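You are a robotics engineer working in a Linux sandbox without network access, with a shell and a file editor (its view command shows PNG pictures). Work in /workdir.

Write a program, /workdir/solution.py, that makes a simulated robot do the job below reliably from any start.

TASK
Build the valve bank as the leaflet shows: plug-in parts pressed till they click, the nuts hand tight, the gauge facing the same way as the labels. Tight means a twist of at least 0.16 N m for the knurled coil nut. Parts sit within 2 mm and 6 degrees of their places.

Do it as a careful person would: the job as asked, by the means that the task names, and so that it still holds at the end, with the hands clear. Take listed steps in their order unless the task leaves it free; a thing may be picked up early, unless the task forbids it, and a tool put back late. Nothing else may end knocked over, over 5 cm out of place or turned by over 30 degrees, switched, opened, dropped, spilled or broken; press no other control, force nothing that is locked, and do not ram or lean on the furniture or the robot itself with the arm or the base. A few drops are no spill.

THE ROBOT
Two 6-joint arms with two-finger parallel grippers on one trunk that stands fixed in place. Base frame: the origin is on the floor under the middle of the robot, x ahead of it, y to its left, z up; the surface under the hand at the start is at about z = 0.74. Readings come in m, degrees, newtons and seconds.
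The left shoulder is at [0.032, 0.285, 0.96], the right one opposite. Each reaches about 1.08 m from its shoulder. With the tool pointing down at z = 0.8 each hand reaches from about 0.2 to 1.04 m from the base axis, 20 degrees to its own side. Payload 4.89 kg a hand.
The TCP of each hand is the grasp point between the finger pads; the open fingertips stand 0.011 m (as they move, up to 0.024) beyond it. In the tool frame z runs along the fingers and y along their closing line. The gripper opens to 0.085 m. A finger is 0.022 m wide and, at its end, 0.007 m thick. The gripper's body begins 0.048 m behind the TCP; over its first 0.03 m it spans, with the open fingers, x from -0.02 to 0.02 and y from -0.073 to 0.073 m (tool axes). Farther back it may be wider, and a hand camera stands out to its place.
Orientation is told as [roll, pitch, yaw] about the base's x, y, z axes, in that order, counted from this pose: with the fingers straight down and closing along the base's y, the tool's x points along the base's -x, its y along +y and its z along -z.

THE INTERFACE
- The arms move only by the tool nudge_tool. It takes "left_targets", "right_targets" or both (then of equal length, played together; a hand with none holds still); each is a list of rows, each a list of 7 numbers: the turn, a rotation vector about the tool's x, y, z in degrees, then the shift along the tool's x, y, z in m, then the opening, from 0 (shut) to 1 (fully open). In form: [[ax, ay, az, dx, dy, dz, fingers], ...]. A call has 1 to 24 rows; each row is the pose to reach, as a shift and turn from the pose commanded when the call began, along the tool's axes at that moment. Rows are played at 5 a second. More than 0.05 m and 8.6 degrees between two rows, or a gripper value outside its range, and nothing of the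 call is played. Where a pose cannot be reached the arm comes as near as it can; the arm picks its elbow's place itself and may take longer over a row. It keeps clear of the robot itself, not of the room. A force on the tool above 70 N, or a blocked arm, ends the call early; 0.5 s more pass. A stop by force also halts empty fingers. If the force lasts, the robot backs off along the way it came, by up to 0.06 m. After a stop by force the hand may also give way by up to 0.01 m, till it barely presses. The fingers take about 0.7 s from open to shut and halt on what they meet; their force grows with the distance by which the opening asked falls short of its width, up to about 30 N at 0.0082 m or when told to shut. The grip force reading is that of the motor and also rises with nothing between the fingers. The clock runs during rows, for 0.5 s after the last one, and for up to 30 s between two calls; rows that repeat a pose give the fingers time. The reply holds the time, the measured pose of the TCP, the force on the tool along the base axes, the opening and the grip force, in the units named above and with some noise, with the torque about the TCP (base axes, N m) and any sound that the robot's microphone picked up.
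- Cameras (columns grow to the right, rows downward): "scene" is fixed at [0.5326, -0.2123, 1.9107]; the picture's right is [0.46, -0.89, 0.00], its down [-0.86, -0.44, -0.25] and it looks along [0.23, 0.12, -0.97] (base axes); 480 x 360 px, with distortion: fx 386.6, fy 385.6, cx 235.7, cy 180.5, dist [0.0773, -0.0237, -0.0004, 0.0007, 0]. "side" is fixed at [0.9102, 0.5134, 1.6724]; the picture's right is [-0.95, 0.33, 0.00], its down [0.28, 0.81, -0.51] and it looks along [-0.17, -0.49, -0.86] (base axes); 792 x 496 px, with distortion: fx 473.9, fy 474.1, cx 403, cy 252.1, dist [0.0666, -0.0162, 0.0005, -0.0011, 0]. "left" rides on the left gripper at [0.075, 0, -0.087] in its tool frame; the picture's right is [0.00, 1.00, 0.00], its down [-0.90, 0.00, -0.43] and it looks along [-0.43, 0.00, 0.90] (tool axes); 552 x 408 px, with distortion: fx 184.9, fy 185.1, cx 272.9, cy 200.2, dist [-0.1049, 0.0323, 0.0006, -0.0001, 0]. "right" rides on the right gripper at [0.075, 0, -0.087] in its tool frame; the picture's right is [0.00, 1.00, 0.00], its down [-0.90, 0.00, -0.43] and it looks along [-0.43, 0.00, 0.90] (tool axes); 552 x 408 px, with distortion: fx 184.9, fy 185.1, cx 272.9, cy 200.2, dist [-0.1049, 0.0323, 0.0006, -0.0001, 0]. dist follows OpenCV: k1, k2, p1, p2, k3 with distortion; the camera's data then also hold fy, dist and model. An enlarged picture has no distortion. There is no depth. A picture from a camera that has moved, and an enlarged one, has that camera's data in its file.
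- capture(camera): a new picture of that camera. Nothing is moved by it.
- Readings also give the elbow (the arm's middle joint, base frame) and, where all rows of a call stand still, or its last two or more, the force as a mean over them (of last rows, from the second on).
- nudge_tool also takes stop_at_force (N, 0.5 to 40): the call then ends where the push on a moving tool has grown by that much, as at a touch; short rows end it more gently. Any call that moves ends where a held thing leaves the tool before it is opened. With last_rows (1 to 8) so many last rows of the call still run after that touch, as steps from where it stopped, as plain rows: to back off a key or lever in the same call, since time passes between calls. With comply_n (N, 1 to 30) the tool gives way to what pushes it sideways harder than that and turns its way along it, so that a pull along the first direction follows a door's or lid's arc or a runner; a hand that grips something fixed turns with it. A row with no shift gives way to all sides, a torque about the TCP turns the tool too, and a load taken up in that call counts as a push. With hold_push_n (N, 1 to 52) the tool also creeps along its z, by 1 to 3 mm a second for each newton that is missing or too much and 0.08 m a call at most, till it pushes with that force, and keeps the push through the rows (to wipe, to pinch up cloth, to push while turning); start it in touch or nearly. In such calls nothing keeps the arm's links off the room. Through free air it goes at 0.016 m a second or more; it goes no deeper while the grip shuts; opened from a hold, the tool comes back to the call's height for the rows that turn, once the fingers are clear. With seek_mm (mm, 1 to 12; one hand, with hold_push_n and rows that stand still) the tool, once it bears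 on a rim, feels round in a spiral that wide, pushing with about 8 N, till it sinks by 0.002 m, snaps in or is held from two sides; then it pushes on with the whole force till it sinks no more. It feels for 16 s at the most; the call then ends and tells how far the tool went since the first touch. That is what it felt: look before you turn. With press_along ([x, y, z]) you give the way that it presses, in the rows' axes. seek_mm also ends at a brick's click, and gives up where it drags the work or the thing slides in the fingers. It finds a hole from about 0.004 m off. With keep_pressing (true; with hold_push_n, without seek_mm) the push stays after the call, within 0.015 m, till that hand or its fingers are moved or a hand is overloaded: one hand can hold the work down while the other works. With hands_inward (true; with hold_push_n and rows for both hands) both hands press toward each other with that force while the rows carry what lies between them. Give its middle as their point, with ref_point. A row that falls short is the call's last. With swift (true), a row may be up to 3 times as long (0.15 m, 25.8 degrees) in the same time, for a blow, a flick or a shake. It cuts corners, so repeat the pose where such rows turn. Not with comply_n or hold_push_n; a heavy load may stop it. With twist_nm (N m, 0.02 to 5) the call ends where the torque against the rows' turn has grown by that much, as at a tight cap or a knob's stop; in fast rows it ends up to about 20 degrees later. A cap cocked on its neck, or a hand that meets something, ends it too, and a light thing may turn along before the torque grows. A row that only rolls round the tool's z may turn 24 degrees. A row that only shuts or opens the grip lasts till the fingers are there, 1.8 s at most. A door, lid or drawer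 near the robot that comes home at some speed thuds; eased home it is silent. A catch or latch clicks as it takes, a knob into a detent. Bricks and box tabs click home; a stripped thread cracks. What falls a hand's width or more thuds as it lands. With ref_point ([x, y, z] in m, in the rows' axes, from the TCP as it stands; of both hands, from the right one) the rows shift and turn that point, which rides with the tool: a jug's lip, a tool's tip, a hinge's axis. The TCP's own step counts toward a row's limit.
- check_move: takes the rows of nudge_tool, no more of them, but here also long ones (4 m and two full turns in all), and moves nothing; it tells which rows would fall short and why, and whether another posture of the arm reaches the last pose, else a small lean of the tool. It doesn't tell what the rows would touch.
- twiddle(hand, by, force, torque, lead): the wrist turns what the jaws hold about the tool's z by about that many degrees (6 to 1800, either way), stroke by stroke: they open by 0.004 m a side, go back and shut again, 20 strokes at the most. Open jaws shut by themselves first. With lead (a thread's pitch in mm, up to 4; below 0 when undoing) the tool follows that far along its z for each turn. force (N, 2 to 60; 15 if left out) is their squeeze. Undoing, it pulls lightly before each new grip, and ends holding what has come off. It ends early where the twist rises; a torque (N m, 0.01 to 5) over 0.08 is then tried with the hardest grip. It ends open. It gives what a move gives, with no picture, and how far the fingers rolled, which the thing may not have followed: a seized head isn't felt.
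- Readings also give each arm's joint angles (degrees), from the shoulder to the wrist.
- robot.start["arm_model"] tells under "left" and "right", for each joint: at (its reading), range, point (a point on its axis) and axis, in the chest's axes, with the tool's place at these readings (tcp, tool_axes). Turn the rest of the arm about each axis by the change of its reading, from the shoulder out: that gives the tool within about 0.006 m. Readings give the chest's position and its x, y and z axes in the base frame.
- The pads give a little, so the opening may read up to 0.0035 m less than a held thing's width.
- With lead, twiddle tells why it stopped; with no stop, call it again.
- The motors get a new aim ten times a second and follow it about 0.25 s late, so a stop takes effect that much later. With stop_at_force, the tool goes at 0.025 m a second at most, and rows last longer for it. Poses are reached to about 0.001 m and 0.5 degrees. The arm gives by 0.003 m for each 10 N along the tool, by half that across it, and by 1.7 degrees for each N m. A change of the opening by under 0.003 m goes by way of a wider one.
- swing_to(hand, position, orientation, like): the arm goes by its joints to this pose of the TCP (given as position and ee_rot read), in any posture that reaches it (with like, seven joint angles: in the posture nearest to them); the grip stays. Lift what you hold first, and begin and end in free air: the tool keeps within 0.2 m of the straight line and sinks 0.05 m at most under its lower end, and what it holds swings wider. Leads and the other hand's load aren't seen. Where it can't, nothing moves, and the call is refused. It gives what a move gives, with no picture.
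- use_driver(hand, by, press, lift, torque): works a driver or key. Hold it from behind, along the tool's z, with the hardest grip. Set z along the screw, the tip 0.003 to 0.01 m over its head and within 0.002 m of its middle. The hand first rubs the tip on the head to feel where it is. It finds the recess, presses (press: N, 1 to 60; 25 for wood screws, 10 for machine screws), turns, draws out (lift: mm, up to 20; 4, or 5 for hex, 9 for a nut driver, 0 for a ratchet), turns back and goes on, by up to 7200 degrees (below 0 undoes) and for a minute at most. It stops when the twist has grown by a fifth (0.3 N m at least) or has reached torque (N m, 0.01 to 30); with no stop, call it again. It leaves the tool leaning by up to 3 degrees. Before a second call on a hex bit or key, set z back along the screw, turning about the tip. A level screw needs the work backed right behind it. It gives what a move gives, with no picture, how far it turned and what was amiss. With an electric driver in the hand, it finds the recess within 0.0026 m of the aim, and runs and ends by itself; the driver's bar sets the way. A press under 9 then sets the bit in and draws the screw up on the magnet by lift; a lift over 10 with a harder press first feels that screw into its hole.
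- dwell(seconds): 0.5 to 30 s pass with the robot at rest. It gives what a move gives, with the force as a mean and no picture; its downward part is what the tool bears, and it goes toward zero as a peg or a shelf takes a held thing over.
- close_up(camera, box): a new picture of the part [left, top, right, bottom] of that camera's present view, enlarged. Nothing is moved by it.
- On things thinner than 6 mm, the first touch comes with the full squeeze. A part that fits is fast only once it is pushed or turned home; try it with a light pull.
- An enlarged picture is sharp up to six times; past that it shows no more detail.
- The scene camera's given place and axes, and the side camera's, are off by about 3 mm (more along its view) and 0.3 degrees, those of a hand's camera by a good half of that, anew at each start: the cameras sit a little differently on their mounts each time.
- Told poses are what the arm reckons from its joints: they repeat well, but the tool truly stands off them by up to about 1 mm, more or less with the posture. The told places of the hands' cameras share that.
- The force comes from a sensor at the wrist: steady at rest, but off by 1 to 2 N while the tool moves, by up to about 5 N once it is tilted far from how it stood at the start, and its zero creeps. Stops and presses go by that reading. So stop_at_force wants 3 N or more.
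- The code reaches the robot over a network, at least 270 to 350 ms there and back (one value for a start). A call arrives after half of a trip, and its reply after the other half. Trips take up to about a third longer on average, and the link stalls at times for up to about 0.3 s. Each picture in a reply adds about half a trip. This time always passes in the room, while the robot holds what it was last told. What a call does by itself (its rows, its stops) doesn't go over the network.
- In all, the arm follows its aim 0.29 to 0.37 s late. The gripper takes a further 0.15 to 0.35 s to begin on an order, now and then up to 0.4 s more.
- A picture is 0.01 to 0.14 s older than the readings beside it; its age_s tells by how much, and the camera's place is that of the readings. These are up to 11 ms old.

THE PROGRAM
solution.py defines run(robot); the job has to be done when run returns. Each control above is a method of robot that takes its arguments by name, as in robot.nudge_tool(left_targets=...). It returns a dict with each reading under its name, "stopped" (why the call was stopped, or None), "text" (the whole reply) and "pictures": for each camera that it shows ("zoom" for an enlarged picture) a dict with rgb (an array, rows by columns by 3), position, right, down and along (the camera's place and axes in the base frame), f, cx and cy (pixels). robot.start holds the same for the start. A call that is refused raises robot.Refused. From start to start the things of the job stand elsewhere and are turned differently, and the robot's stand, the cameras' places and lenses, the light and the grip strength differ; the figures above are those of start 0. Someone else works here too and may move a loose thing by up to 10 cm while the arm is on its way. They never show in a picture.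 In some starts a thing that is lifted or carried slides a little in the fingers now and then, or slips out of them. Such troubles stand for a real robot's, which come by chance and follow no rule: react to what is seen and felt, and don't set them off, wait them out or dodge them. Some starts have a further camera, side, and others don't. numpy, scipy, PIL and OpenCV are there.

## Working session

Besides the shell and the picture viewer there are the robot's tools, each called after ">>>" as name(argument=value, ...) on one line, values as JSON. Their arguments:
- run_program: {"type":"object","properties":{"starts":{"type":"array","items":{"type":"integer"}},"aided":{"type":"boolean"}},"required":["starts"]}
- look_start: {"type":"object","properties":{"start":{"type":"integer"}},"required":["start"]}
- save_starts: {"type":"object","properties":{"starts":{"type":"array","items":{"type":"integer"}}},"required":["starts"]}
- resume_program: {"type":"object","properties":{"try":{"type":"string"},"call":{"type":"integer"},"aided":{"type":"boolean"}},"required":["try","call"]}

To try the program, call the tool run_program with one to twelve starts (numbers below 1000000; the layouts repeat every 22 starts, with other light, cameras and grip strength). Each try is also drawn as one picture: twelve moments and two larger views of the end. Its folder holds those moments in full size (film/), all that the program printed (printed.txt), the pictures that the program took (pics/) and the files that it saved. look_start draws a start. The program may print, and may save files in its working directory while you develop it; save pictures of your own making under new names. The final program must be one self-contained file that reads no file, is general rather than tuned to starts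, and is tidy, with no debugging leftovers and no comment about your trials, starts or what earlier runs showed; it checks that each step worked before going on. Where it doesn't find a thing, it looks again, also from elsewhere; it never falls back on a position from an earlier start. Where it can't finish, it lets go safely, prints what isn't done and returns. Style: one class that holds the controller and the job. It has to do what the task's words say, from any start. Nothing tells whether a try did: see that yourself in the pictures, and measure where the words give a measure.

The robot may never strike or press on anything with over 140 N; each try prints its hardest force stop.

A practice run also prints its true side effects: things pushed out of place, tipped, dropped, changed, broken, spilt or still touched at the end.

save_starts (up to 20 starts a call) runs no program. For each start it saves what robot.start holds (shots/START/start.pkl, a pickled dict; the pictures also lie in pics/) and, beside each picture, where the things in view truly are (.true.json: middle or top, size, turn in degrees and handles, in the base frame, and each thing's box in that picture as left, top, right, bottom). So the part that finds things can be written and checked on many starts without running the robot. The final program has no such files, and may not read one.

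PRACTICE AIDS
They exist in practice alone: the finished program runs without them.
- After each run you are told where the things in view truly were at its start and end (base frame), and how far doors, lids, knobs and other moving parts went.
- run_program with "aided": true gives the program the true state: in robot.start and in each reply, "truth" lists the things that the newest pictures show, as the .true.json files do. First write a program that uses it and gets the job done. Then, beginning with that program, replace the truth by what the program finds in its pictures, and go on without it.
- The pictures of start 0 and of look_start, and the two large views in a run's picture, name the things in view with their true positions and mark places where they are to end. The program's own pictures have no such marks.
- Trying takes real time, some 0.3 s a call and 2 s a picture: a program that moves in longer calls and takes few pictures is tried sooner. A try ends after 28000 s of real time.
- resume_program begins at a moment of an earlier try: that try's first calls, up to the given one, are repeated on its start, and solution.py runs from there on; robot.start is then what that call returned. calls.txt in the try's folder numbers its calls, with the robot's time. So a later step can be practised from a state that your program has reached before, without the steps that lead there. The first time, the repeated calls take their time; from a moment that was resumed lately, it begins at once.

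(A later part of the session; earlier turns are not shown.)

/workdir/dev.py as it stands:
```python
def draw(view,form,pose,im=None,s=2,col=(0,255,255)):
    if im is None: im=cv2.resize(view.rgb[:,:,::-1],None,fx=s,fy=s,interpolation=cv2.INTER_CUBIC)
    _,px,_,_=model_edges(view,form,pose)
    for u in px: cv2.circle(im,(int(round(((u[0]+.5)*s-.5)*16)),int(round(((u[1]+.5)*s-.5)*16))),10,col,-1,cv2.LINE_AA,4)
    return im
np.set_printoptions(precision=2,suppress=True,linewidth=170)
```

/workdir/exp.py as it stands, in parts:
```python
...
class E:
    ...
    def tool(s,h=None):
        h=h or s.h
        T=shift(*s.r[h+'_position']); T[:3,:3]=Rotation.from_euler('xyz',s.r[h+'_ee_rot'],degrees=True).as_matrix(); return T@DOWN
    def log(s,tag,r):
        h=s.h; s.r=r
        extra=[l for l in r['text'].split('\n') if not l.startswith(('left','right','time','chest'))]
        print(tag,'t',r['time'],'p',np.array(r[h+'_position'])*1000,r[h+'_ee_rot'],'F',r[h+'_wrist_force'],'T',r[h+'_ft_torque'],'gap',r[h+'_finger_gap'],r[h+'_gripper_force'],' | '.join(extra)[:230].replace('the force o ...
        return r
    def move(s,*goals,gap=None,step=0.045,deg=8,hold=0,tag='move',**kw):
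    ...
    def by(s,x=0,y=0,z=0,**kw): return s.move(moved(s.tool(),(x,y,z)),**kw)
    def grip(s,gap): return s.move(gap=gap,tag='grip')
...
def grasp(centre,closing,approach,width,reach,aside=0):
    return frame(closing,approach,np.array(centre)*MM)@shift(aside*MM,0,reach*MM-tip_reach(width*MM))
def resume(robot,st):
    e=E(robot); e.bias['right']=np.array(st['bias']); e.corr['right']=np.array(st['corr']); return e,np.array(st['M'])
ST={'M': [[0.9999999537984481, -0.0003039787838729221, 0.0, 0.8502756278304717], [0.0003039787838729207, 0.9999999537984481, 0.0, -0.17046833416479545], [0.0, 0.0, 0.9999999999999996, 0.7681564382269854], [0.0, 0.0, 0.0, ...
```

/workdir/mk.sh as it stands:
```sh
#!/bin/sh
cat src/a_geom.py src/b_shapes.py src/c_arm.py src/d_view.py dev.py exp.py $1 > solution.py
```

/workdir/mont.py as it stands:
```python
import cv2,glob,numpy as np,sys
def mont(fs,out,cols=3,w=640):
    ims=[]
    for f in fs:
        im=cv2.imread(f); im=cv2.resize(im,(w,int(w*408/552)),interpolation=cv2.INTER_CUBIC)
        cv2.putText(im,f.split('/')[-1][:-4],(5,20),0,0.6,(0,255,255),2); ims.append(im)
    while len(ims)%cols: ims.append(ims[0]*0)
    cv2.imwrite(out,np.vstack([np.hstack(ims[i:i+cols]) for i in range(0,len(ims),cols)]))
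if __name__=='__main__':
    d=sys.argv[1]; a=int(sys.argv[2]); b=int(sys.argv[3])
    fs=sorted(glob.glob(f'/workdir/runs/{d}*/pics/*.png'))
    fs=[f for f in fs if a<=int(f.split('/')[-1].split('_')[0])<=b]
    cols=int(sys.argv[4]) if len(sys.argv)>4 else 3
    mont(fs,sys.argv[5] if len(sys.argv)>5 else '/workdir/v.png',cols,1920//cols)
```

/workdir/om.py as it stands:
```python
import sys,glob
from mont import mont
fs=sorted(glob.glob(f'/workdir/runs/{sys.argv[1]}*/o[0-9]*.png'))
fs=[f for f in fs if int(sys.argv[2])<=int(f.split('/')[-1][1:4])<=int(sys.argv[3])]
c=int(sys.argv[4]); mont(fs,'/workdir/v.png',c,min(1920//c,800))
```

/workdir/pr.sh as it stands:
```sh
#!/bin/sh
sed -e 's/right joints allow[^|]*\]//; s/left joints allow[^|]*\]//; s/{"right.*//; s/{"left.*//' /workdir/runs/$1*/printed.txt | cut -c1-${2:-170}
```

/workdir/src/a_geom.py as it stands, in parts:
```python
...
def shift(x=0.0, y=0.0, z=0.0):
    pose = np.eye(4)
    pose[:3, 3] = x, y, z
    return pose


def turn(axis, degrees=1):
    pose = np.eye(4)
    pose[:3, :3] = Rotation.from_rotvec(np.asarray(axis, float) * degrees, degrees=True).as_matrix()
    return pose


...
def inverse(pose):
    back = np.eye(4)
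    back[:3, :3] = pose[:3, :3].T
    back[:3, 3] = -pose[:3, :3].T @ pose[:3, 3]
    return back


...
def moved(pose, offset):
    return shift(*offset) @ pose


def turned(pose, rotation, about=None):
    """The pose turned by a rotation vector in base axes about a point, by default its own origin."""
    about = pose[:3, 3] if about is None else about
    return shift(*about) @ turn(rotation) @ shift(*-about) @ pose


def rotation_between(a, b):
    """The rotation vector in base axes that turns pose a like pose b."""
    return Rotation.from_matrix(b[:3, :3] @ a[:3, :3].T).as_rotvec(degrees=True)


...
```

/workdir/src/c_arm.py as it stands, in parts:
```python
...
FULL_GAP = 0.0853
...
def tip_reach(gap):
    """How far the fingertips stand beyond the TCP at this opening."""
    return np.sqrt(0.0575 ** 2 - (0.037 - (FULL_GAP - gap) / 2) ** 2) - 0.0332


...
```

```bash
cd /workdir && ./pr.sh 010 190 | head -128; python3 om.py 010 1 40 5
```

```text
travel t 329.2 p [850.3 -83.3 852.2] [0.1, 0.3, 0.5] F [0.3, -0.5, -1.1] T [0.07, 0.05, 0.03] gap 0.0428 0.0  
dwell t 330.6 p [850.3 -83.3 851.7] [0.1, 0.3, 0.5] F [0.3, -0.7, -0.8] T [0.1, 0.05, 0.02] gap 0.0428 0.1  
grip t 332.4 p [850.3 -83.3 851.8] [0.1, 0.3, 0.6] F [0.2, -0.6, -0.8] T [0.09, 0.03, 0.07] gap 0.026 21.5  
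dwell t 333.8 p [850.3 -83.3 851.8] [0.1, 0.3, 0.6] F [0.2, -0.9, -0.7] T [0.12, 0.03, 0.06] gap 0.026 21.8  
tighten t 335.4 p [850.2 -83.3 851.8] [0.1, 0.3, -0.9] F [0.3, -0.8, -0.9] T [0.11, 0.04, 0.16] gap 0.026 22.2  
tighten t 337.0 p [850.2 -83.3 851.8] [0.1, 0.3, -2.4] F [0.1, -0.5, -0.3] T [0.06, 0.03, 0.17] gap 0.026 21.9  
tighten t 338.6 p [850.2 -83.3 851.8] [0.0, 0.2, -3.9] F [0.5, -0.8, -0.6] T [0.13, 0.09, 0.19] gap 0.026 22.0  
tighten t 340.2 p [850.2 -83.3 851.8] [0.0, 0.2, -5.3] F [0.4, -0.9, -0.5] T [0.12, 0.06, 0.2] gap 0.026 21.4  
tighten t 341.8 p [850.4 -83.3 851.8] [0.0, 0.2, -7.1] F [0.4, -0.8, -0.6] T [0.09, -0.01, 0.16] gap 0.026 22.1  
tighten t 343.4 p [850.5 -83.3 851.7] [0.0, 0.2, -8.4] F [0.6, -0.9, -0.6] T [0.1, -0.03, 0.15] gap 0.026 21.9  
tighten t 345.0 p [850.6 -83.3 851.7] [0.0, 0.1, -9.8] F [0.2, -0.7, -0.5] T [0.07, 0.01, 0.2] gap 0.026 21.8  
tighten t 346.6 p [850.7 -83.3 851.7] [0.0, 0.1, -11.6] F [0.2, -0.2, -0.5] T [0.01, 0.05, 0.19] gap 0.026 21.8  
loosen t 348.1 p [850.7 -83.3 851.7] [0.0, 0.1, -10.4] F [0.5, -0.4, -0.5] T [0.06, 0.03, -0.1] gap 0.026 21.7  
loosen t 349.7 p [850.5 -83.2 851.6] [0.0, 0.1, -9.0] F [1.1, -0.3, -0.7] T [0.02, 0.02, -0.09] gap 0.026 22.0  
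loosen t 351.3 p [850.6 -83.2 851.6] [0.0, 0.1, -7.7] F [0.7, -0.7, -0.7] T [0.1, 0.0, -0.12] gap 0.026 21.4  
loosen t 352.9 p [850.5 -83.4 851.6] [0.1, 0.0, -5.8] F [3.3, 0.1, -0.6] T [0.14, -0.03, -0.12] gap 0.026 21.7  
loosen t 354.5 p [850.5 -83.  851.6] [-0.2, -0.1, -4.5] F [2.2, -2.7, -0.3] T [-0.01, 0.05, -0.09] gap 0.026 21.4  
loosen t 356.1 p [850.5 -83.  851.6] [-0.2, -0.1, -3.0] F [0.8, -1.0, -0.3] T [0.11, 0.05, -0.08] gap 0.026 22.1  
loosen t 357.7 p [850.4 -83.2 851.6] [0.0, -0.2, -1.6] F [3.3, 0.1, -0.6] T [0.14, -0.02, -0.07] gap 0.026 22.1  
loosen t 359.3 p [850.5 -83.2 851.6] [0.0, -0.2, 0.0] F [0.3, -0.7, -0.5] T [0.1, 0.01, -0.08] gap 0.026 22.1  
loosen t 360.9 p [850.5 -83.2 851.7] [0.0, -0.2, 1.4] F [0.0, -0.6, -0.8] T [0.07, -0.02, -0.07] gap 0.026 21.5  
loosen t 362.5 p [850.5 -83.2 851.7] [0.0, -0.2, 2.9] F [0.5, -0.7, -0.7] T [0.1, 0.05, -0.06] gap 0.026 21.7  
loosen t 364.1 p [850.5 -83.2 851.7] [0.0, -0.2, 4.5] F [-0.1, -0.4, -0.4] T [0.07, -0.02, -0.06] gap 0.026 21.8  
loosen t 365.6 p [850.5 -83.2 851.7] [0.0, -0.2, 6.0] F [-0.1, -0.6, -0.6] T [0.1, -0.03, -0.06] gap 0.026 21.7  
twist t 368.4 p [850.5 -83.2 851.6] [0.0, -0.2, -2.7] F [0.4, -0.8, -0.1] T [0.12, 0.06, -0.13] gap 0.026 21.5 stopped in row 6 (right hand): the torque grew by the amount asked; the command
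dwell t 369.7 p [850.5 -83.2 851.6] [0.0, -0.2, -2.4] F [0.4, -0.8, -0.5] T [0.11, 0.06, -0.04] gap 0.026 21.8  
grip t 371.3 p [850.4 -83.2 851.6] [0.0, -0.2, -2.4] F [0.5, -1.0, -0.5] T [0.13, 0.07, 0.03] gap 0.04 0.0  
move t 372.8 p [850.7 -83.4 901.4] [0.0, -0.2, -2.4] F [0.2, -0.7, -1.1] T [0.08, 0.04, 0.02] gap 0.04 0.0  
travel t 376.2 p [ 718.1 -396.   828.3] [-0.1, 0.0, -56.8] F [-0.1, -0.6, -1.2] T [0.09, -0.02, 0.02] gap 0.0461 0.0  
  find blanking block 0.88 [ 717.02 -396.43  740.21] moved [ 0.02 -0.43  0.21] [0.   0.   0.05]
move t 378.0 p [ 717.8 -396.6  787.9] [-0.1, 0.0, -56.8] F [0.2, -1.0, -1.1] T [0.14, 0.02, 0.01] gap 0.0461 0.1  
move t 379.8 p [ 716.2 -396.9  767.4] [0.0, 0.0, -56.8] F [0.2, -0.7, -0.4] T [0.1, 0.03, 0.02] gap 0.0461 0.1  
settle t 381.0 p [ 717.4 -396.1  767.5] [0.0, 0.0, -57.3] F [0.1, -0.7, -0.8] T [0.09, 0.01, 0.02] gap 0.0461 0.0  
  find blanking block 0.91 [ 716.86 -396.3   740.13] moved [-0.16  0.13 -0.08] [0.   0.   0.05]
grip t 384.0 p [ 717.4 -396.1  767.5] [0.0, -0.1, -57.3] F [0.2, -0.8, -0.8] T [0.09, 0.03, 0.02] gap 0.03 22.2  
move t 385.1 p [ 716.8 -396.3  807.3] [0.0, 0.0, -57.3] F [-0.1, -0.8, -1.5] T [0.11, -0.01, 0.0] gap 0.03 21.5  
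  find blanking block 0.93 [ 717.47 -396.14  780.08] moved [1.23 0.32 0.14] [-0.19 -0.11 -0.16]
  inhand [-0.1  -0.01 27.56] change [-0.28  0.55  0.19] [-0.   -0.21  0.1 ]
travel t 389.1 p [ 850.6 -257.3  819.9] [0.1, 0.0, -0.1] F [0.3, -0.6, -1.2] T [0.09, 0.03, 0.03] gap 0.03 21.2  
  find blanking block 0.92 [ 850.82 -257.34  791.96] moved [ 0.12 -0.07 -0.39] [-0.01  0.17 -0.06]
  inhand [-0.12  0.04 27.59] change [-0.02  0.05  0.03] [-0.03  0.1   0.  ]
settle t 390.8 p [ 850.3 -257.9  811.4] [0.1, 0.0, -0.2] F [0.2, -0.7, -1.4] T [0.09, 0.02, 0.03] gap 0.03 21.9  
seat tool z [ 850.25 -257.45  798.71]
move t 392.6 p [ 850.3 -257.4  798.6] [0.0, 0.0, -0.5] F [0.7, -0.8, -0.2] T [0.08, -0.02, 0.12] gap 0.03 22.1 heard: snap | stopped in row 1 (right hand): FORCE {'heard': 'snap'}
move t 394.2 p [ 850.3 -257.4  798.6] [0.1, 0.1, -0.5] F [0.1, -0.8, 2.0] T [0.09, 0.02, 0.13] gap 0.03 21.7  
move t 395.8 p [ 850.4 -257.4  798.6] [0.0, 0.1, -0.5] F [-0.2, -0.9, 3.9] T [0.06, 0.08, 0.13] gap 0.03 21.8  
move t 397.4 p [ 850.3 -257.4  798.6] [0.0, 0.0, -0.5] F [-1.5, -1.2, 7.6] T [0.1, 0.1, 0.11] gap 0.03 21.9  
move t 399.0 p [ 850.3 -257.4  798.6] [0.0, 0.0, -0.5] F [-2.3, -1.1, 9.5] T [0.05, 0.08, 0.11] gap 0.03 21.7  
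move t 400.6 p [ 850.3 -257.4  798.5] [0.0, 0.0, -0.5] F [-3.3, -1.1, 13.0] T [0.04, 0.13, 0.11] gap 0.03 22.1  
move t 402.2 p [ 850.3 -257.4  798.5] [0.0, 0.0, -0.5] F [-4.0, -1.1, 15.2] T [0.02, 0.15, 0.12] gap 0.03 22.2  
move t 403.8 p [ 850.9 -257.6  795.9] [0.1, -0.1, -0.4] F [-2.3, -1.0, 14.1] T [0.04, 0.13, 0.18] gap 0.03 21.5  
move t 405.4 p [ 850.8 -257.6  795.9] [0.0, -0.2, -0.4] F [0.3, -2.4, 14.5] T [0.03, 0.14, 0.17] gap 0.03 22.1  
move t 407.0 p [ 850.9 -257.6  794.4] [0.0, -0.3, -0.3] F [-0.4, -2.6, 15.0] T [0.07, 0.0, 0.2] gap 0.03 21.3  
move t 408.6 p [ 850.9 -257.6  794.4] [0.1, -0.3, -0.4] F [-1.3, -2.7, 18.0] T [0.09, 0.04, 0.18] gap 0.03 21.9  
move t 410.2 p [ 850.9 -257.6  794.4] [0.1, -0.3, -0.4] F [-1.8, -3.0, 19.9] T [0.11, 0.06, 0.15] gap 0.03 21.0  
move t 411.7 p [ 850.9 -257.6  794.3] [0.2, -0.3, -0.4] F [-2.8, -3.2, 23.6] T [0.15, 0.13, 0.15] gap 0.03 21.8  
move t 413.3 p [ 850.9 -257.7  794.2] [0.2, -0.3, -0.4] F [-3.2, -3.2, 25.4] T [0.15, 0.14, 0.14] gap 0.03 22.0  
move t 414.9 p [ 850.9 -257.7  794.1] [0.3, -0.4, -0.4] F [-4.3, -4.0, 29.4] T [0.27, 0.16, 0.14] gap 0.03 21.9  
move t 416.5 p [ 850.9 -257.7  794.1] [0.3, -0.3, -0.4] F [0.0, -3.1, 14.4] T [0.25, -0.02, 0.15] gap 0.03 21.8  
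  find blanking block 0.88 [ 851.31 -257.47  770.31] moved [0.16 0.1  3.76] [-0.03 -0.57  0.02]
  inhand [-0.29 -0.03 23.73] change [-0.19 -0.02 -3.83] [ 0.06 -0.57 -0.07]
grip t 419.4 p [ 850.8 -257.7  794.1] [0.4, -0.4, -0.4] F [-0.1, -0.5, -0.7] T [0.07, -0.02, 0.02] gap 0.0416 0.0  
move t 420.8 p [ 850.9 -256.8  846.5] [-0.2, -0.1, -0.4] F [0.5, -0.8, -0.7] T [0.1, 0.07, 0.0] gap 0.0416 0.0  
  find blanking block 0.96 [ 850.63 -257.5   770.92] moved [ 0.33 -0.04 -0.24] [ 0.    0.   -0.21]
travel t 424.6 p [ 656.6 -427.3  830.8] [0.0, 0.3, -0.1] F [0.6, -0.5, -0.5] T [0.07, 0.1, 0.02] gap 0.0848 0.1  
  find silencer 0.89 [ 656.2  -430.31  739.96] moved [-0.8  -2.31 -0.04] [0. 0. 0.]
travel t 428.0 p [ 656.2 -430.4  843.1] [0.3, 0.1, -0.1] F [0.3, -0.4, -0.6] T [0.06, 0.02, 0.02] gap 0.0388 0.1  
  find silencer 0.92 [ 656.36 -430.12  739.94] moved [ 0.16  0.19 -0.01] [ 0.    0.   -2.86]
move t 429.8 p [ 656.2 -430.4  803.3] [-0.2, 0.0, -2.6] F [0.8, -0.7, -0.7] T [0.1, 0.1, 0.03] gap 0.0388 0.0  
move t 431.6 p [ 656.2 -430.4  783.2] [-0.2, -0.1, -3.1] F [0.4, -0.2, -0.6] T [0.03, 0.06, 0.01] gap 0.0388 0.0  
  find silencer 0.81 [ 656.26 -430.17  739.95] moved [-0.09 -0.05  0.01] [ 0.    0.   -0.27]
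grip t 433.8 p [ 656.2 -430.4  783.2] [-0.2, -0.1, -3.1] F [0.3, -0.3, -0.4] T [0.05, 0.04, 0.01] gap 0.0148 21.9  
move t 435.0 p [ 656.4 -430.6  823.2] [-0.2, -0.1, -3.1] F [0.3, -0.4, -1.0] T [0.06, 0.06, 0.0] gap 0.0148 21.7  
  find silencer 0.71 [ 656.3  -430.24  780.06] moved [-0.16  0.12  0.11] [0.07 0.2  0.  ]
  inhand [ 0.4   0.1  42.98] change [ 0.38 -0.29 -0.27] [-0.07  0.1  -0.03]
travel t 438.9 p [ 828.2 -317.3  820.5] [0.0, -0.4, -0.1] F [0.8, -0.5, -0.7] T [0.07, 0.11, 0.03] gap 0.0148 21.9  
  find silencer 0.72 [ 828.1  -317.57  777.55] moved [ 0.01 -0.37  0.03] [0.03 0.15 0.  ]
  inhand [ 0.69  0.15 42.72] change [ 0.29  0.05 -0.26] [-0.07  0.09 -0.02]
settle t 440.6 p [ 828.8 -318.6  814.8] [-0.2, 0.1, 0.4] F [0.3, -0.6, -1.2] T [0.08, 0.05, 0.01] gap 0.0148 21.3  
seat tool z [ 828.57 -318.37  800.13]
move t 442.6 p [ 828.5 -318.5  800.3] [-0.4, -0.4, 0.0] F [0.0, -0.3, -0.6] T [0.08, 0.07, 0.05] gap 0.0148 21.9 heard: snap | stopped in row 1 (right hand): FORCE {'heard': 'snap'}
turn t 445.2 p [ 828.6 -318.7  800.3] [-0.4, -0.4, -10.0] F [0.1, -0.2, -0.5] T [0.02, 0.0, 0.01] gap 0.0148 21.6 heard: pop {'heard': 'pop'}
turn t 447.8 p [ 828.6 -318.7  800.3] [-0.4, -0.4, -0.1] F [0.5, -0.6, -0.9] T [0.09, 0.08, 0.02] gap 0.0148 21.5  
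move t 449.4 p [ 828.5 -318.5  800.3] [-0.4, -0.4, -0.1] F [-0.4, -0.1, 2.5] T [0.1, 0.1, 0.03] gap 0.0148 21.5 heard: snap {'heard': 'snap'}
move t 451.0 p [ 828.5 -318.5  800.3] [-0.4, -0.4, -0.2] F [-0.5, -0.2, 2.2] T [0.1, 0.08, 0.02] gap 0.0148 21.4  
  find silencer 0.85 [ 828.75 -318.36  757.54] moved [0.36 0.34 0.22] [-0.04 -0.27 -0.01]
  inhand [ 0.19  0.08 42.87] change [-0.21 -0.02 -0.11] [ 0.04 -0.31  0.03]
turn t 453.7 p [ 828.5 -318.6  800.3] [-0.4, -0.4, -5.9] F [0.1, -0.4, 2.0] T [0.07, 0.06, 0.02] gap 0.0148 22.0  
turn t 455.9 p [ 828.4 -318.5  800.1] [-0.4, -0.4, -0.3] F [0.4, -0.2, 2.1] T [0.03, 0.08, 0.01] gap 0.0148 21.4 heard: pop {'heard': 'pop'}
grip t 457.5 p [ 828.3 -318.6  798.9] [-0.4, -0.4, -0.3] F [0.2, -0.7, -0.8] T [0.09, 0.02, 0.02] gap 0.0295 0.1 heard: snap {'heard': 'snap'}
move t 458.9 p [ 828.4 -318.5  849.3] [-0.4, -0.5, -0.3] F [0.1, -0.4, -1.2] T [0.05, 0.02, 0.0] gap 0.0295 0.0  
  find silencer 0.76 [ 828.29 -318.39  757.85] moved [-0.03  0.08  0.7 ] [0. 0. 0.]
travel t 462.6 p [ 647.4 -191.6  830.4] [-0.3, 0.2, 0.1] F [0.3, -0.4, -0.3] T [0.07, 0.06, 0.03] gap 0.0853 0.1  
  find coupling 0.69 [ 648.41 -191.41  739.96] moved [ 0.41 -0.41 -0.04] [0. 0. 0.]
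travel t 465.9 p [ 649.  -192.   845.7] [0.2, 0.1, 0.1] F [0.4, -0.1, -0.7] T [0.01, 0.05, 0.02] gap 0.0379 0.2  
  find coupling 0.62 [ 648.38 -191.55  739.96] moved [-0.03 -0.14  0.  ] [0.   0.   2.27]
move t 467.7 p [ 648.4 -191.4  804.9] [0.2, 0.0, 2.2] F [0.2, -0.8, -0.3] T [0.11, 0.04, 0.03] gap 0.0379 0.1  
move t 469.5 p [ 648.4 -191.5  785.3] [-0.2, -0.2, 2.2] F [0.5, -1.1, -0.7] T [0.15, 0.08, 0.03] gap 0.0379 0.0  
  find coupling 0.66 [ 648.49 -191.14  740.05] moved [0.11 0.42 0.09] [0.   0.   1.77]
grip t 471.6 p [ 648.4 -191.6  785.2] [-0.3, -0.2, 2.2] F [0.5, -0.9, -0.7] T [0.09, 0.08, 0.02] gap 0.0148 21.3  
move t 472.8 p [ 648.1 -191.5  825.1] [-0.2, -0.2, 2.2] F [0.1, -0.9, -0.9] T [0.12, 0.03, 0.0] gap 0.0148 21.8  
  find coupling 0.78 [ 648.53 -191.23  780.12] moved [ 0.35 -0.28  0.16] [0.08 0.12 0.01]
  inhand [ 0.22  0.21 45.26] change [ 0.17 -0.49  0.12] [-0.11  0.02 -0.01]
travel t 476.7 p [826.3 -23.8 822.1] [-0.3, -0.2, -1.7] F [0.6, -0.3, -1.2] T [0.04, 0.08, 0.02] gap 0.0148 21.5  
  find coupling 0.80 [826.23 -23.88 777.  ] moved [-0.   -0.06  0.17] [0.02 0.25 0.01]
  inhand [ 0.18  0.22 45.53] change [-0.05  0.02  0.26] [-0.02  0.28 -0.07]
settle t 478.4 p [826.  -23.8 818. ] [-0.3, -0.2, -1.7] F [0.4, -0.3, -1.1] T [0.05, 0.05, 0.03] gap 0.0148 21.9  
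settle t 479.5 p [826.3 -24.8 816.6] [-0.3, -0.2, -1.7] F [0.4, -0.4, -0.9] T [0.06, 0.06, 0.02] gap 0.0148 21.9  
settle t 480.7 p [826.3 -24.6 817.6] [-0.8, -0.4, -2.2] F [0.4, -0.5, -1.2] T [0.06, 0.06, 0.01] gap 0.0148 22.2  
seat tool z [826.28 -24.36 802.42]
move t 482.4 p [826.4 -24.7 806.9] [-0.3, -0.3, -1.8] F [1.8, 0.3, -4.4] T [0.06, 0.04, 0.02] gap 0.0148 21.2 stopped in row 1 (right hand): FORCE 
turn t 485.0 p [826.7 -24.6 809.1] [-0.3, -0.2, -11.9] F [0.1, -0.6, -0.8] T [0.05, 0.03, 0.02] gap 0.0148 22.0  
turn t 487.6 p [826.7 -24.6 809. ] [-0.3, -0.2, -2.1] F [0.5, -0.5, -1.0] T [0.09, 0.08, 0.01] gap 0.0148 21.9  
move t 489.2 p [826.7 -24.6 808.9] [-0.3, -0.2, -2.0] F [0.5, -0.5, 1.6] T [0.05, 0.07, 0.01] gap 0.0148 21.3  
move t 490.8 p [826.5 -24.5 808.3] [-0.3, -0.3, -2.0] F [0.2, -0.5, 3.3] T [0.04, 0.08, 0.02] gap 0.0148 21.9  
move t 492.4 p [826.5 -24.5 807.8] [-0.3, -0.3, -2.0] F [-0.2, -0.5, 4.7] T [0.01, 0.09, 0.02] gap 0.0148 21.8  
move t 494.0 p [826.5 -24.5 807.1] [-0.3, -0.3, -2.0] F [-0.7, -0.8, 6.1] T [0.02, 0.1, 0.02] gap 0.0148 21.8  
move t 495.6 p [826.6 -24.5 806.6] [-0.3, -0.3, -2.0] F [-1.0, -0.9, 8.0] T [0.0, 0.14, 0.02] gap 0.0148 21.7  
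move t 497.1 p [827.  -24.3 805.8] [-0.3, -0.3, -2.0] F [-1.0, -0.8, 9.5] T [-0.01, 0.12, 0.03] gap 0.0148 21.5  
move t 498.7 p [826.7 -24.4 803.1] [-0.2, -0.5, -2.1] F [0.9, -0.6, 7.4] T [0.09, 0.06, 0.02] gap 0.0148 21.9 heard: snap {'heard': 'snap'}
move t 500.3 p [826.9 -24.3 803.1] [-0.3, -0.3, -2.0] F [-0.6, -1.1, 5.8] T [0.05, 0.1, 0.03] gap 0.0148 21.5  
  find coupling 0.70 [827.   -24.26 757.82] moved [ 0.09  0.07 -0.02] [-0.01  0.53  0.01]
  inhand [ 0.25  0.28 45.34] change [0.03 0.08 0.08] [ 0.    0.48 -0.06]
turn t 503.1 p [826.8 -24.4 802.8] [-0.3, -0.3, -7.8] F [2.0, 0.2, 3.4] T [0.04, 0.0, 0.05] gap 0.0148 21.7  
turn t 505.3 p [826.8 -24.3 802.3] [-0.4, 0.0, -1.9] F [0.3, -0.3, 3.4] T [0.05, 0.03, 0.01] gap 0.0148 21.4  
grip t 507.3 p [826.8 -24.3 802.3] [-0.4, 0.0, -1.9] F [0.1, -0.6, -0.9] T [0.07, 0.01, 0.02] gap 0.0295 0.0  
move t 508.7 p [826.2 -24.5 850. ] [-0.4, 0.0, -1.9] F [-0.1, -0.5, -1.2] T [0.06, 0.01, -0.01] gap 0.0295 0.1  
  find coupling 0.60 [826.58 -24.32 758.26] moved [0.35 0.16 1.1 ] [0. 0. 0.]
```

View /workdir/v.png

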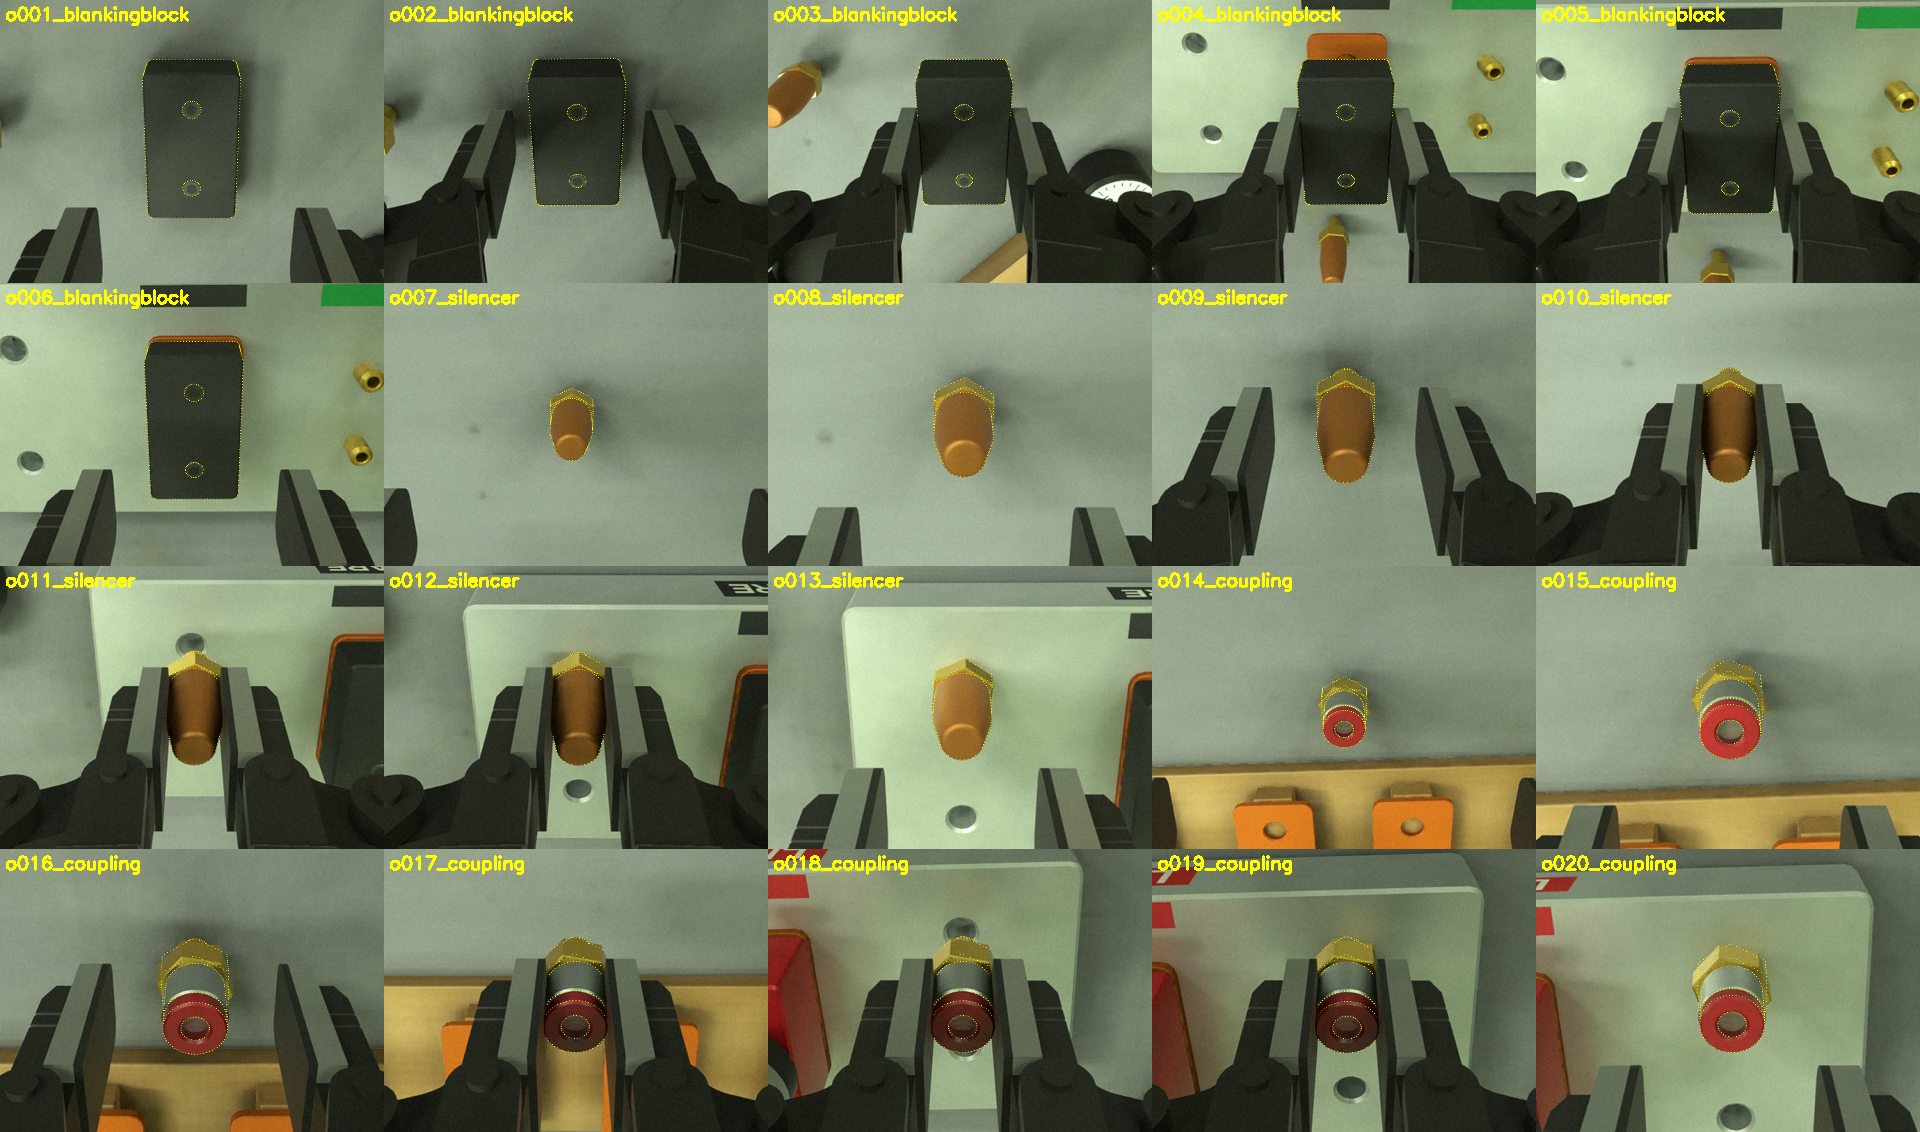

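```bash
cd /workdir && sed -n 100,108p runs/009_start4/calls.txt; cat > e4.py <<'E'
def play(e,steps,tag,**kw):
    h=e.h; start=e.tool()
    rows=[[float(v) for v in(*rotation_between(np.eye(4),inverse(start)@p),*(inverse(start)@p)[:3,3],g/FULL_GAP)] for p,g in steps]
    e.open[h]=steps[-1][1]/FULL_GAP
    return e.log(tag,e.robot.nudge_tool(**{h+'_targets':rows},**kw))
def nut(e):
    r=e.robot.close_up(camera='right',box=[230,120,316,220])
    for t in r.get('truth',[]):
        if 'nut' in t['name'] and abs(t['centre'][1]+0.083)<0.01: print('   TRUE',t['centre'],t['yaw'],t['tilt'],t['foot_top_z'])
def run(robot):
    e,M=resume(robot,ST)
    seat=M@shift(0,0.087,0.059); c=seat[:3,3]
    nut(e); T=e.tool(); z=T[2,3]-tip_reach(0.0255)+0.0045-0.006; print('nut above seat',z-seat[2,3])
    play(e,[(turned(T,-Z*8*k,c),0) for k in range(1,13)],'first',hold_push_n=3,twist_nm=0.08); nut(e)
    a=np.radians(12); mid=-10
    def G(ang,z): return moved(seat,(0,0,z-seat[2,3]))@turn(Z,mid+ang)@grasp((0,0,6),Y,(np.sin(a),0,-np.cos(a)),25.5,3.5)
    def level(): return (e.tool()@inverse(grasp((0,0,6),Y,(np.sin(a),0,-np.cos(a)),25.5,3.5)))[2,3]
    e.grip(0.036); nut(e); e.move(G(48,z)); e.grip(0)
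    for n in range(30):
        down=e.tool()[:3,:3].T@-Z
        z=level()
        play(e,[(G(48-8*k,z),0) for k in range(1,13)],'turn',hold_push_n=3,press_along=[float(v) for v in down],twist_nm=0.08); nut(e)
        z=level(); print('   level',(z-seat[2,3])*1000)
        if e.r['stopped']: break
        play(e,[(e.tool(),0.034)]+[(G(-48+8*k,z),0.034) for k in range(1,13)]+[(G(48,z),0.034),(G(48,z),0)],'back')
    e.grip(0.034); e.move(G(48,z)); e.log('dwell',robot.dwell(seconds=1)); e.grip(0); nut(e)
    for tw in(0.12,0.15,0.18,0.21,0.24,0.27,0.3):
        e.log('dwell',robot.dwell(seconds=1))
        play(e,[(G(48-2*k,z),0) for k in range(1,25)],'tight %.2f'%tw,twist_nm=tw); nut(e)
        e.grip(0.034); e.move(G(48,z)); e.grip(0)
    e.grip(0.036); e.by(z=0.05)
E
./mk.sh e4.py
```

```text
100 144.9 s nudge_tool
101 145.2 s close_up
102 149.0 s nudge_tool
103 149.3 s close_up
104 150.7 s nudge_tool
105 152.2 s nudge_tool
106 220.3 s twiddle
107 220.6 s close_up
108 285.4 s twiddle
```

>>> resume_program(try="009_start4", call=105, aided=true)

```text
start 4: the program ran to its end; ended at 337 s after 73 calls; force stops 0; side effects: none; picture: runs/011_start4/film.png
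truly, at the start (base frame, m): valve gasket middle [0.713, -0.107, 0.758], turned -88.0 degrees; valve gasket middle [0.715, -0.163, 0.758], turned -88.0 degrees; valve gasket middle [0.718, -0.219, 0.758], turned -88.0 degrees; valve gasket middle [0.72, -0.275, 0.758], turned -88.0 degrees; solenoid coil middle [0.983, 0.318, 0.755], turned -127.0 degrees; solenoid coil middle [0.845, 0.154, 0.755], turned 24.0 degrees; solenoid coil middle [0.982, -0.127, 0.755], turned -5.0 degrees; plug-in valve middle [0.657, 0.041, 0.773], turned -102.0 degrees; plug-in valve middle [0.645, 0.247, 0.773], turned -41.0 degrees; plug-in valve middle [0.92, 0.075, 0.773], turned 21.0 degrees; knurled coil nut middle [0.711, 0.294, 0.746], turned 106.0 degrees; knurled coil nut middle [0.839, 0.101, 0.746], turned 96.0 degrees; knurled coil nut middle [0.644, -0.029, 0.746], turned -37.0 degrees; blanking block middle [0.717, -0.396, 0.748], turned -147.0 degrees; manifold gauge middle [0.825, -0.409, 0.751], turned 80.0 degrees; supply coupling middle [0.648, -0.191, 0.758], turned -158.0 degrees
truly, at the end (base frame, m): valve gasket middle [0.85, -0.084, 0.77], turned -90.0 degrees; valve gasket middle [0.715, -0.163, 0.758], turned -88.0 degrees; valve gasket middle [0.718, -0.219, 0.758], turned -88.0 degrees; valve gasket middle [0.85, -0.257, 0.77], turned -90.0 degrees; solenoid coil middle [0.983, 0.318, 0.755], turned -127.0 degrees; solenoid coil middle [0.845, 0.154, 0.755], turned 24.0 degrees; solenoid coil middle [0.851, -0.083, 0.812], turned 130.0 degrees; plug-in valve middle [0.85, -0.083, 0.804], turned -90.0 degrees; plug-in valve middle [0.645, 0.247, 0.773], turned -41.0 degrees; plug-in valve middle [0.92, 0.075, 0.773], turned 21.0 degrees; knurled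 coil nut middle [0.711, 0.294, 0.746], turned 106.0 degrees; knurled coil nut middle [0.839, 0.101, 0.746], turned 96.0 degrees; knurled coil nut middle [0.85, -0.083, 0.837], turned 116.0 degrees; blanking block middle [0.717, -0.396, 0.748], turned -147.0 degrees; manifold gauge middle [0.825, -0.409, 0.751], turned 80.0 degrees; supply coupling middle [0.648, -0.191, 0.758], turned -158.0 degrees
TRUE [0.85, -0.083, 0.838] -99.0 0 [0.832, 0.844]
grip t 285.3 p [846.1 -82.9 851.8] [0.3, -12.2, -10.0] F [-0.4, -0.4, -0.3] T [0.07, -0.07, 0.04] gap 0.0336 0.1  
move t 287.6 p [846.1 -85.9 850.9] [-0.2, -11.9, 37.6] F [0.2, -0.7, -0.5] T [0.11, 0.01, 0.04] gap 0.0336 0.2  
grip t 289.2 p [846.2 -86.  851.2] [-0.2, -11.9, 37.6] F [0.3, -0.8, -0.3] T [0.11, -0.01, 0.04] gap 0.026 22.4  
dwell t 291.0 p [846.2 -86.  851.2] [-0.2, -11.9, 37.6] F [0.0, -0.7, -0.7] T [0.09, -0.04, 0.04] gap 0.026 21.7  
tight 0.24 t 297.2 p [845.6 -82.1 851.2] [-0.2, -11.5, -9.7] F [-4.2, -0.9, -1.1] T [0.15, 0.06, 0.1] gap 0.026 21.8  
   TRUE [0.85, -0.083, 0.838] -147.0 0 [0.832, 0.844]
grip t 299.6 p [845.6 -82.1 851.3] [-0.1, -11.5, -9.8] F [-0.6, -0.6, -0.9] T [0.08, -0.12, 0.03] gap 0.0336 0.0  
move t 301.9 p [847.8 -86.7 852. ] [-0.4, -12.2, 38.1] F [0.6, -1.1, -0.7] T [0.17, 0.05, 0.05] gap 0.0336 0.0  
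grip t 303.6 p [847.5 -86.3 852.2] [-0.3, -12.2, 38.1] F [-0.6, 0.7, -0.1] T [0.15, 0.05, 0.03] gap 0.026 21.7  
dwell t 305.4 p [847.5 -86.3 852.2] [-0.3, -12.2, 38.1] F [-0.8, 0.9, 0.0] T [0.17, 0.07, 0.05] gap 0.026 22.2  
tight 0.27 t 311.3 p [846.4 -83.1 852. ] [0.1, -12.1, -10.1] F [0.6, 0.6, 2.3] T [0.01, -0.01, 0.07] gap 0.026 21.8  
   TRUE [0.85, -0.084, 0.838] 163.0 1 [0.831, 0.844]
grip t 313.8 p [846.  -83.3 851.5] [0.1, -12.1, -10.1] F [-0.4, -0.8, -0.7] T [0.1, -0.08, 0.04] gap 0.0336 0.0  
move t 316.2 p [846.6 -86.4 851.2] [-0.1, -12.0, 38.0] F [0.3, -0.7, -0.7] T [0.12, 0.02, 0.04] gap 0.0336 0.1  
grip t 318.0 p [846.6 -86.4 851.4] [0.0, -12.0, 38.0] F [0.3, -0.6, -0.2] T [0.1, 0.04, 0.06] gap 0.0256 22.3  
dwell t 319.8 p [846.6 -86.4 851.4] [0.0, -12.0, 38.0] F [0.3, -0.9, -0.3] T [0.15, 0.04, 0.06] gap 0.0256 21.9  
tight 0.30 t 326.4 p [846.1 -82.5 851.4] [-0.1, -11.5, -9.5] F [-4.1, -2.1, -0.8] T [0.06, 0.11, 0.16] gap 0.0256 22.1  
   TRUE [0.85, -0.083, 0.837] 116.0 0 [0.831, 0.843]
grip t 329.4 p [846.1 -82.5 851.5] [-0.1, -11.5, -9.6] F [0.0, -0.8, -0.8] T [0.11, -0.02, 0.03] gap 0.0336 0.0  
move t 331.6 p [847.5 -85.4 851.6] [-0.4, -12.4, 37.8] F [0.5, -0.9, -0.5] T [0.14, 0.05, 0.05] gap 0.0336 0.1  
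grip t 333.4 p [847.6 -85.4 851.8] [-0.3, -12.4, 37.8] F [0.6, -0.9, -0.2] T [0.16, 0.05, 0.04] gap 0.0256 21.9  
grip t 335.0 p [847.5 -85.3 851.8] [-0.3, -12.4, 37.8] F [0.5, -1.0, -0.5] T [0.15, 0.05, 0.05] gap 0.0356 0.0  
move t 336.4 p [847.4 -85.7 902.1] [-0.3, -12.4, 37.8] F [0.0, -1.0, -0.6] T [0.16, -0.01, 0.03] gap 0.0356 0.0
```

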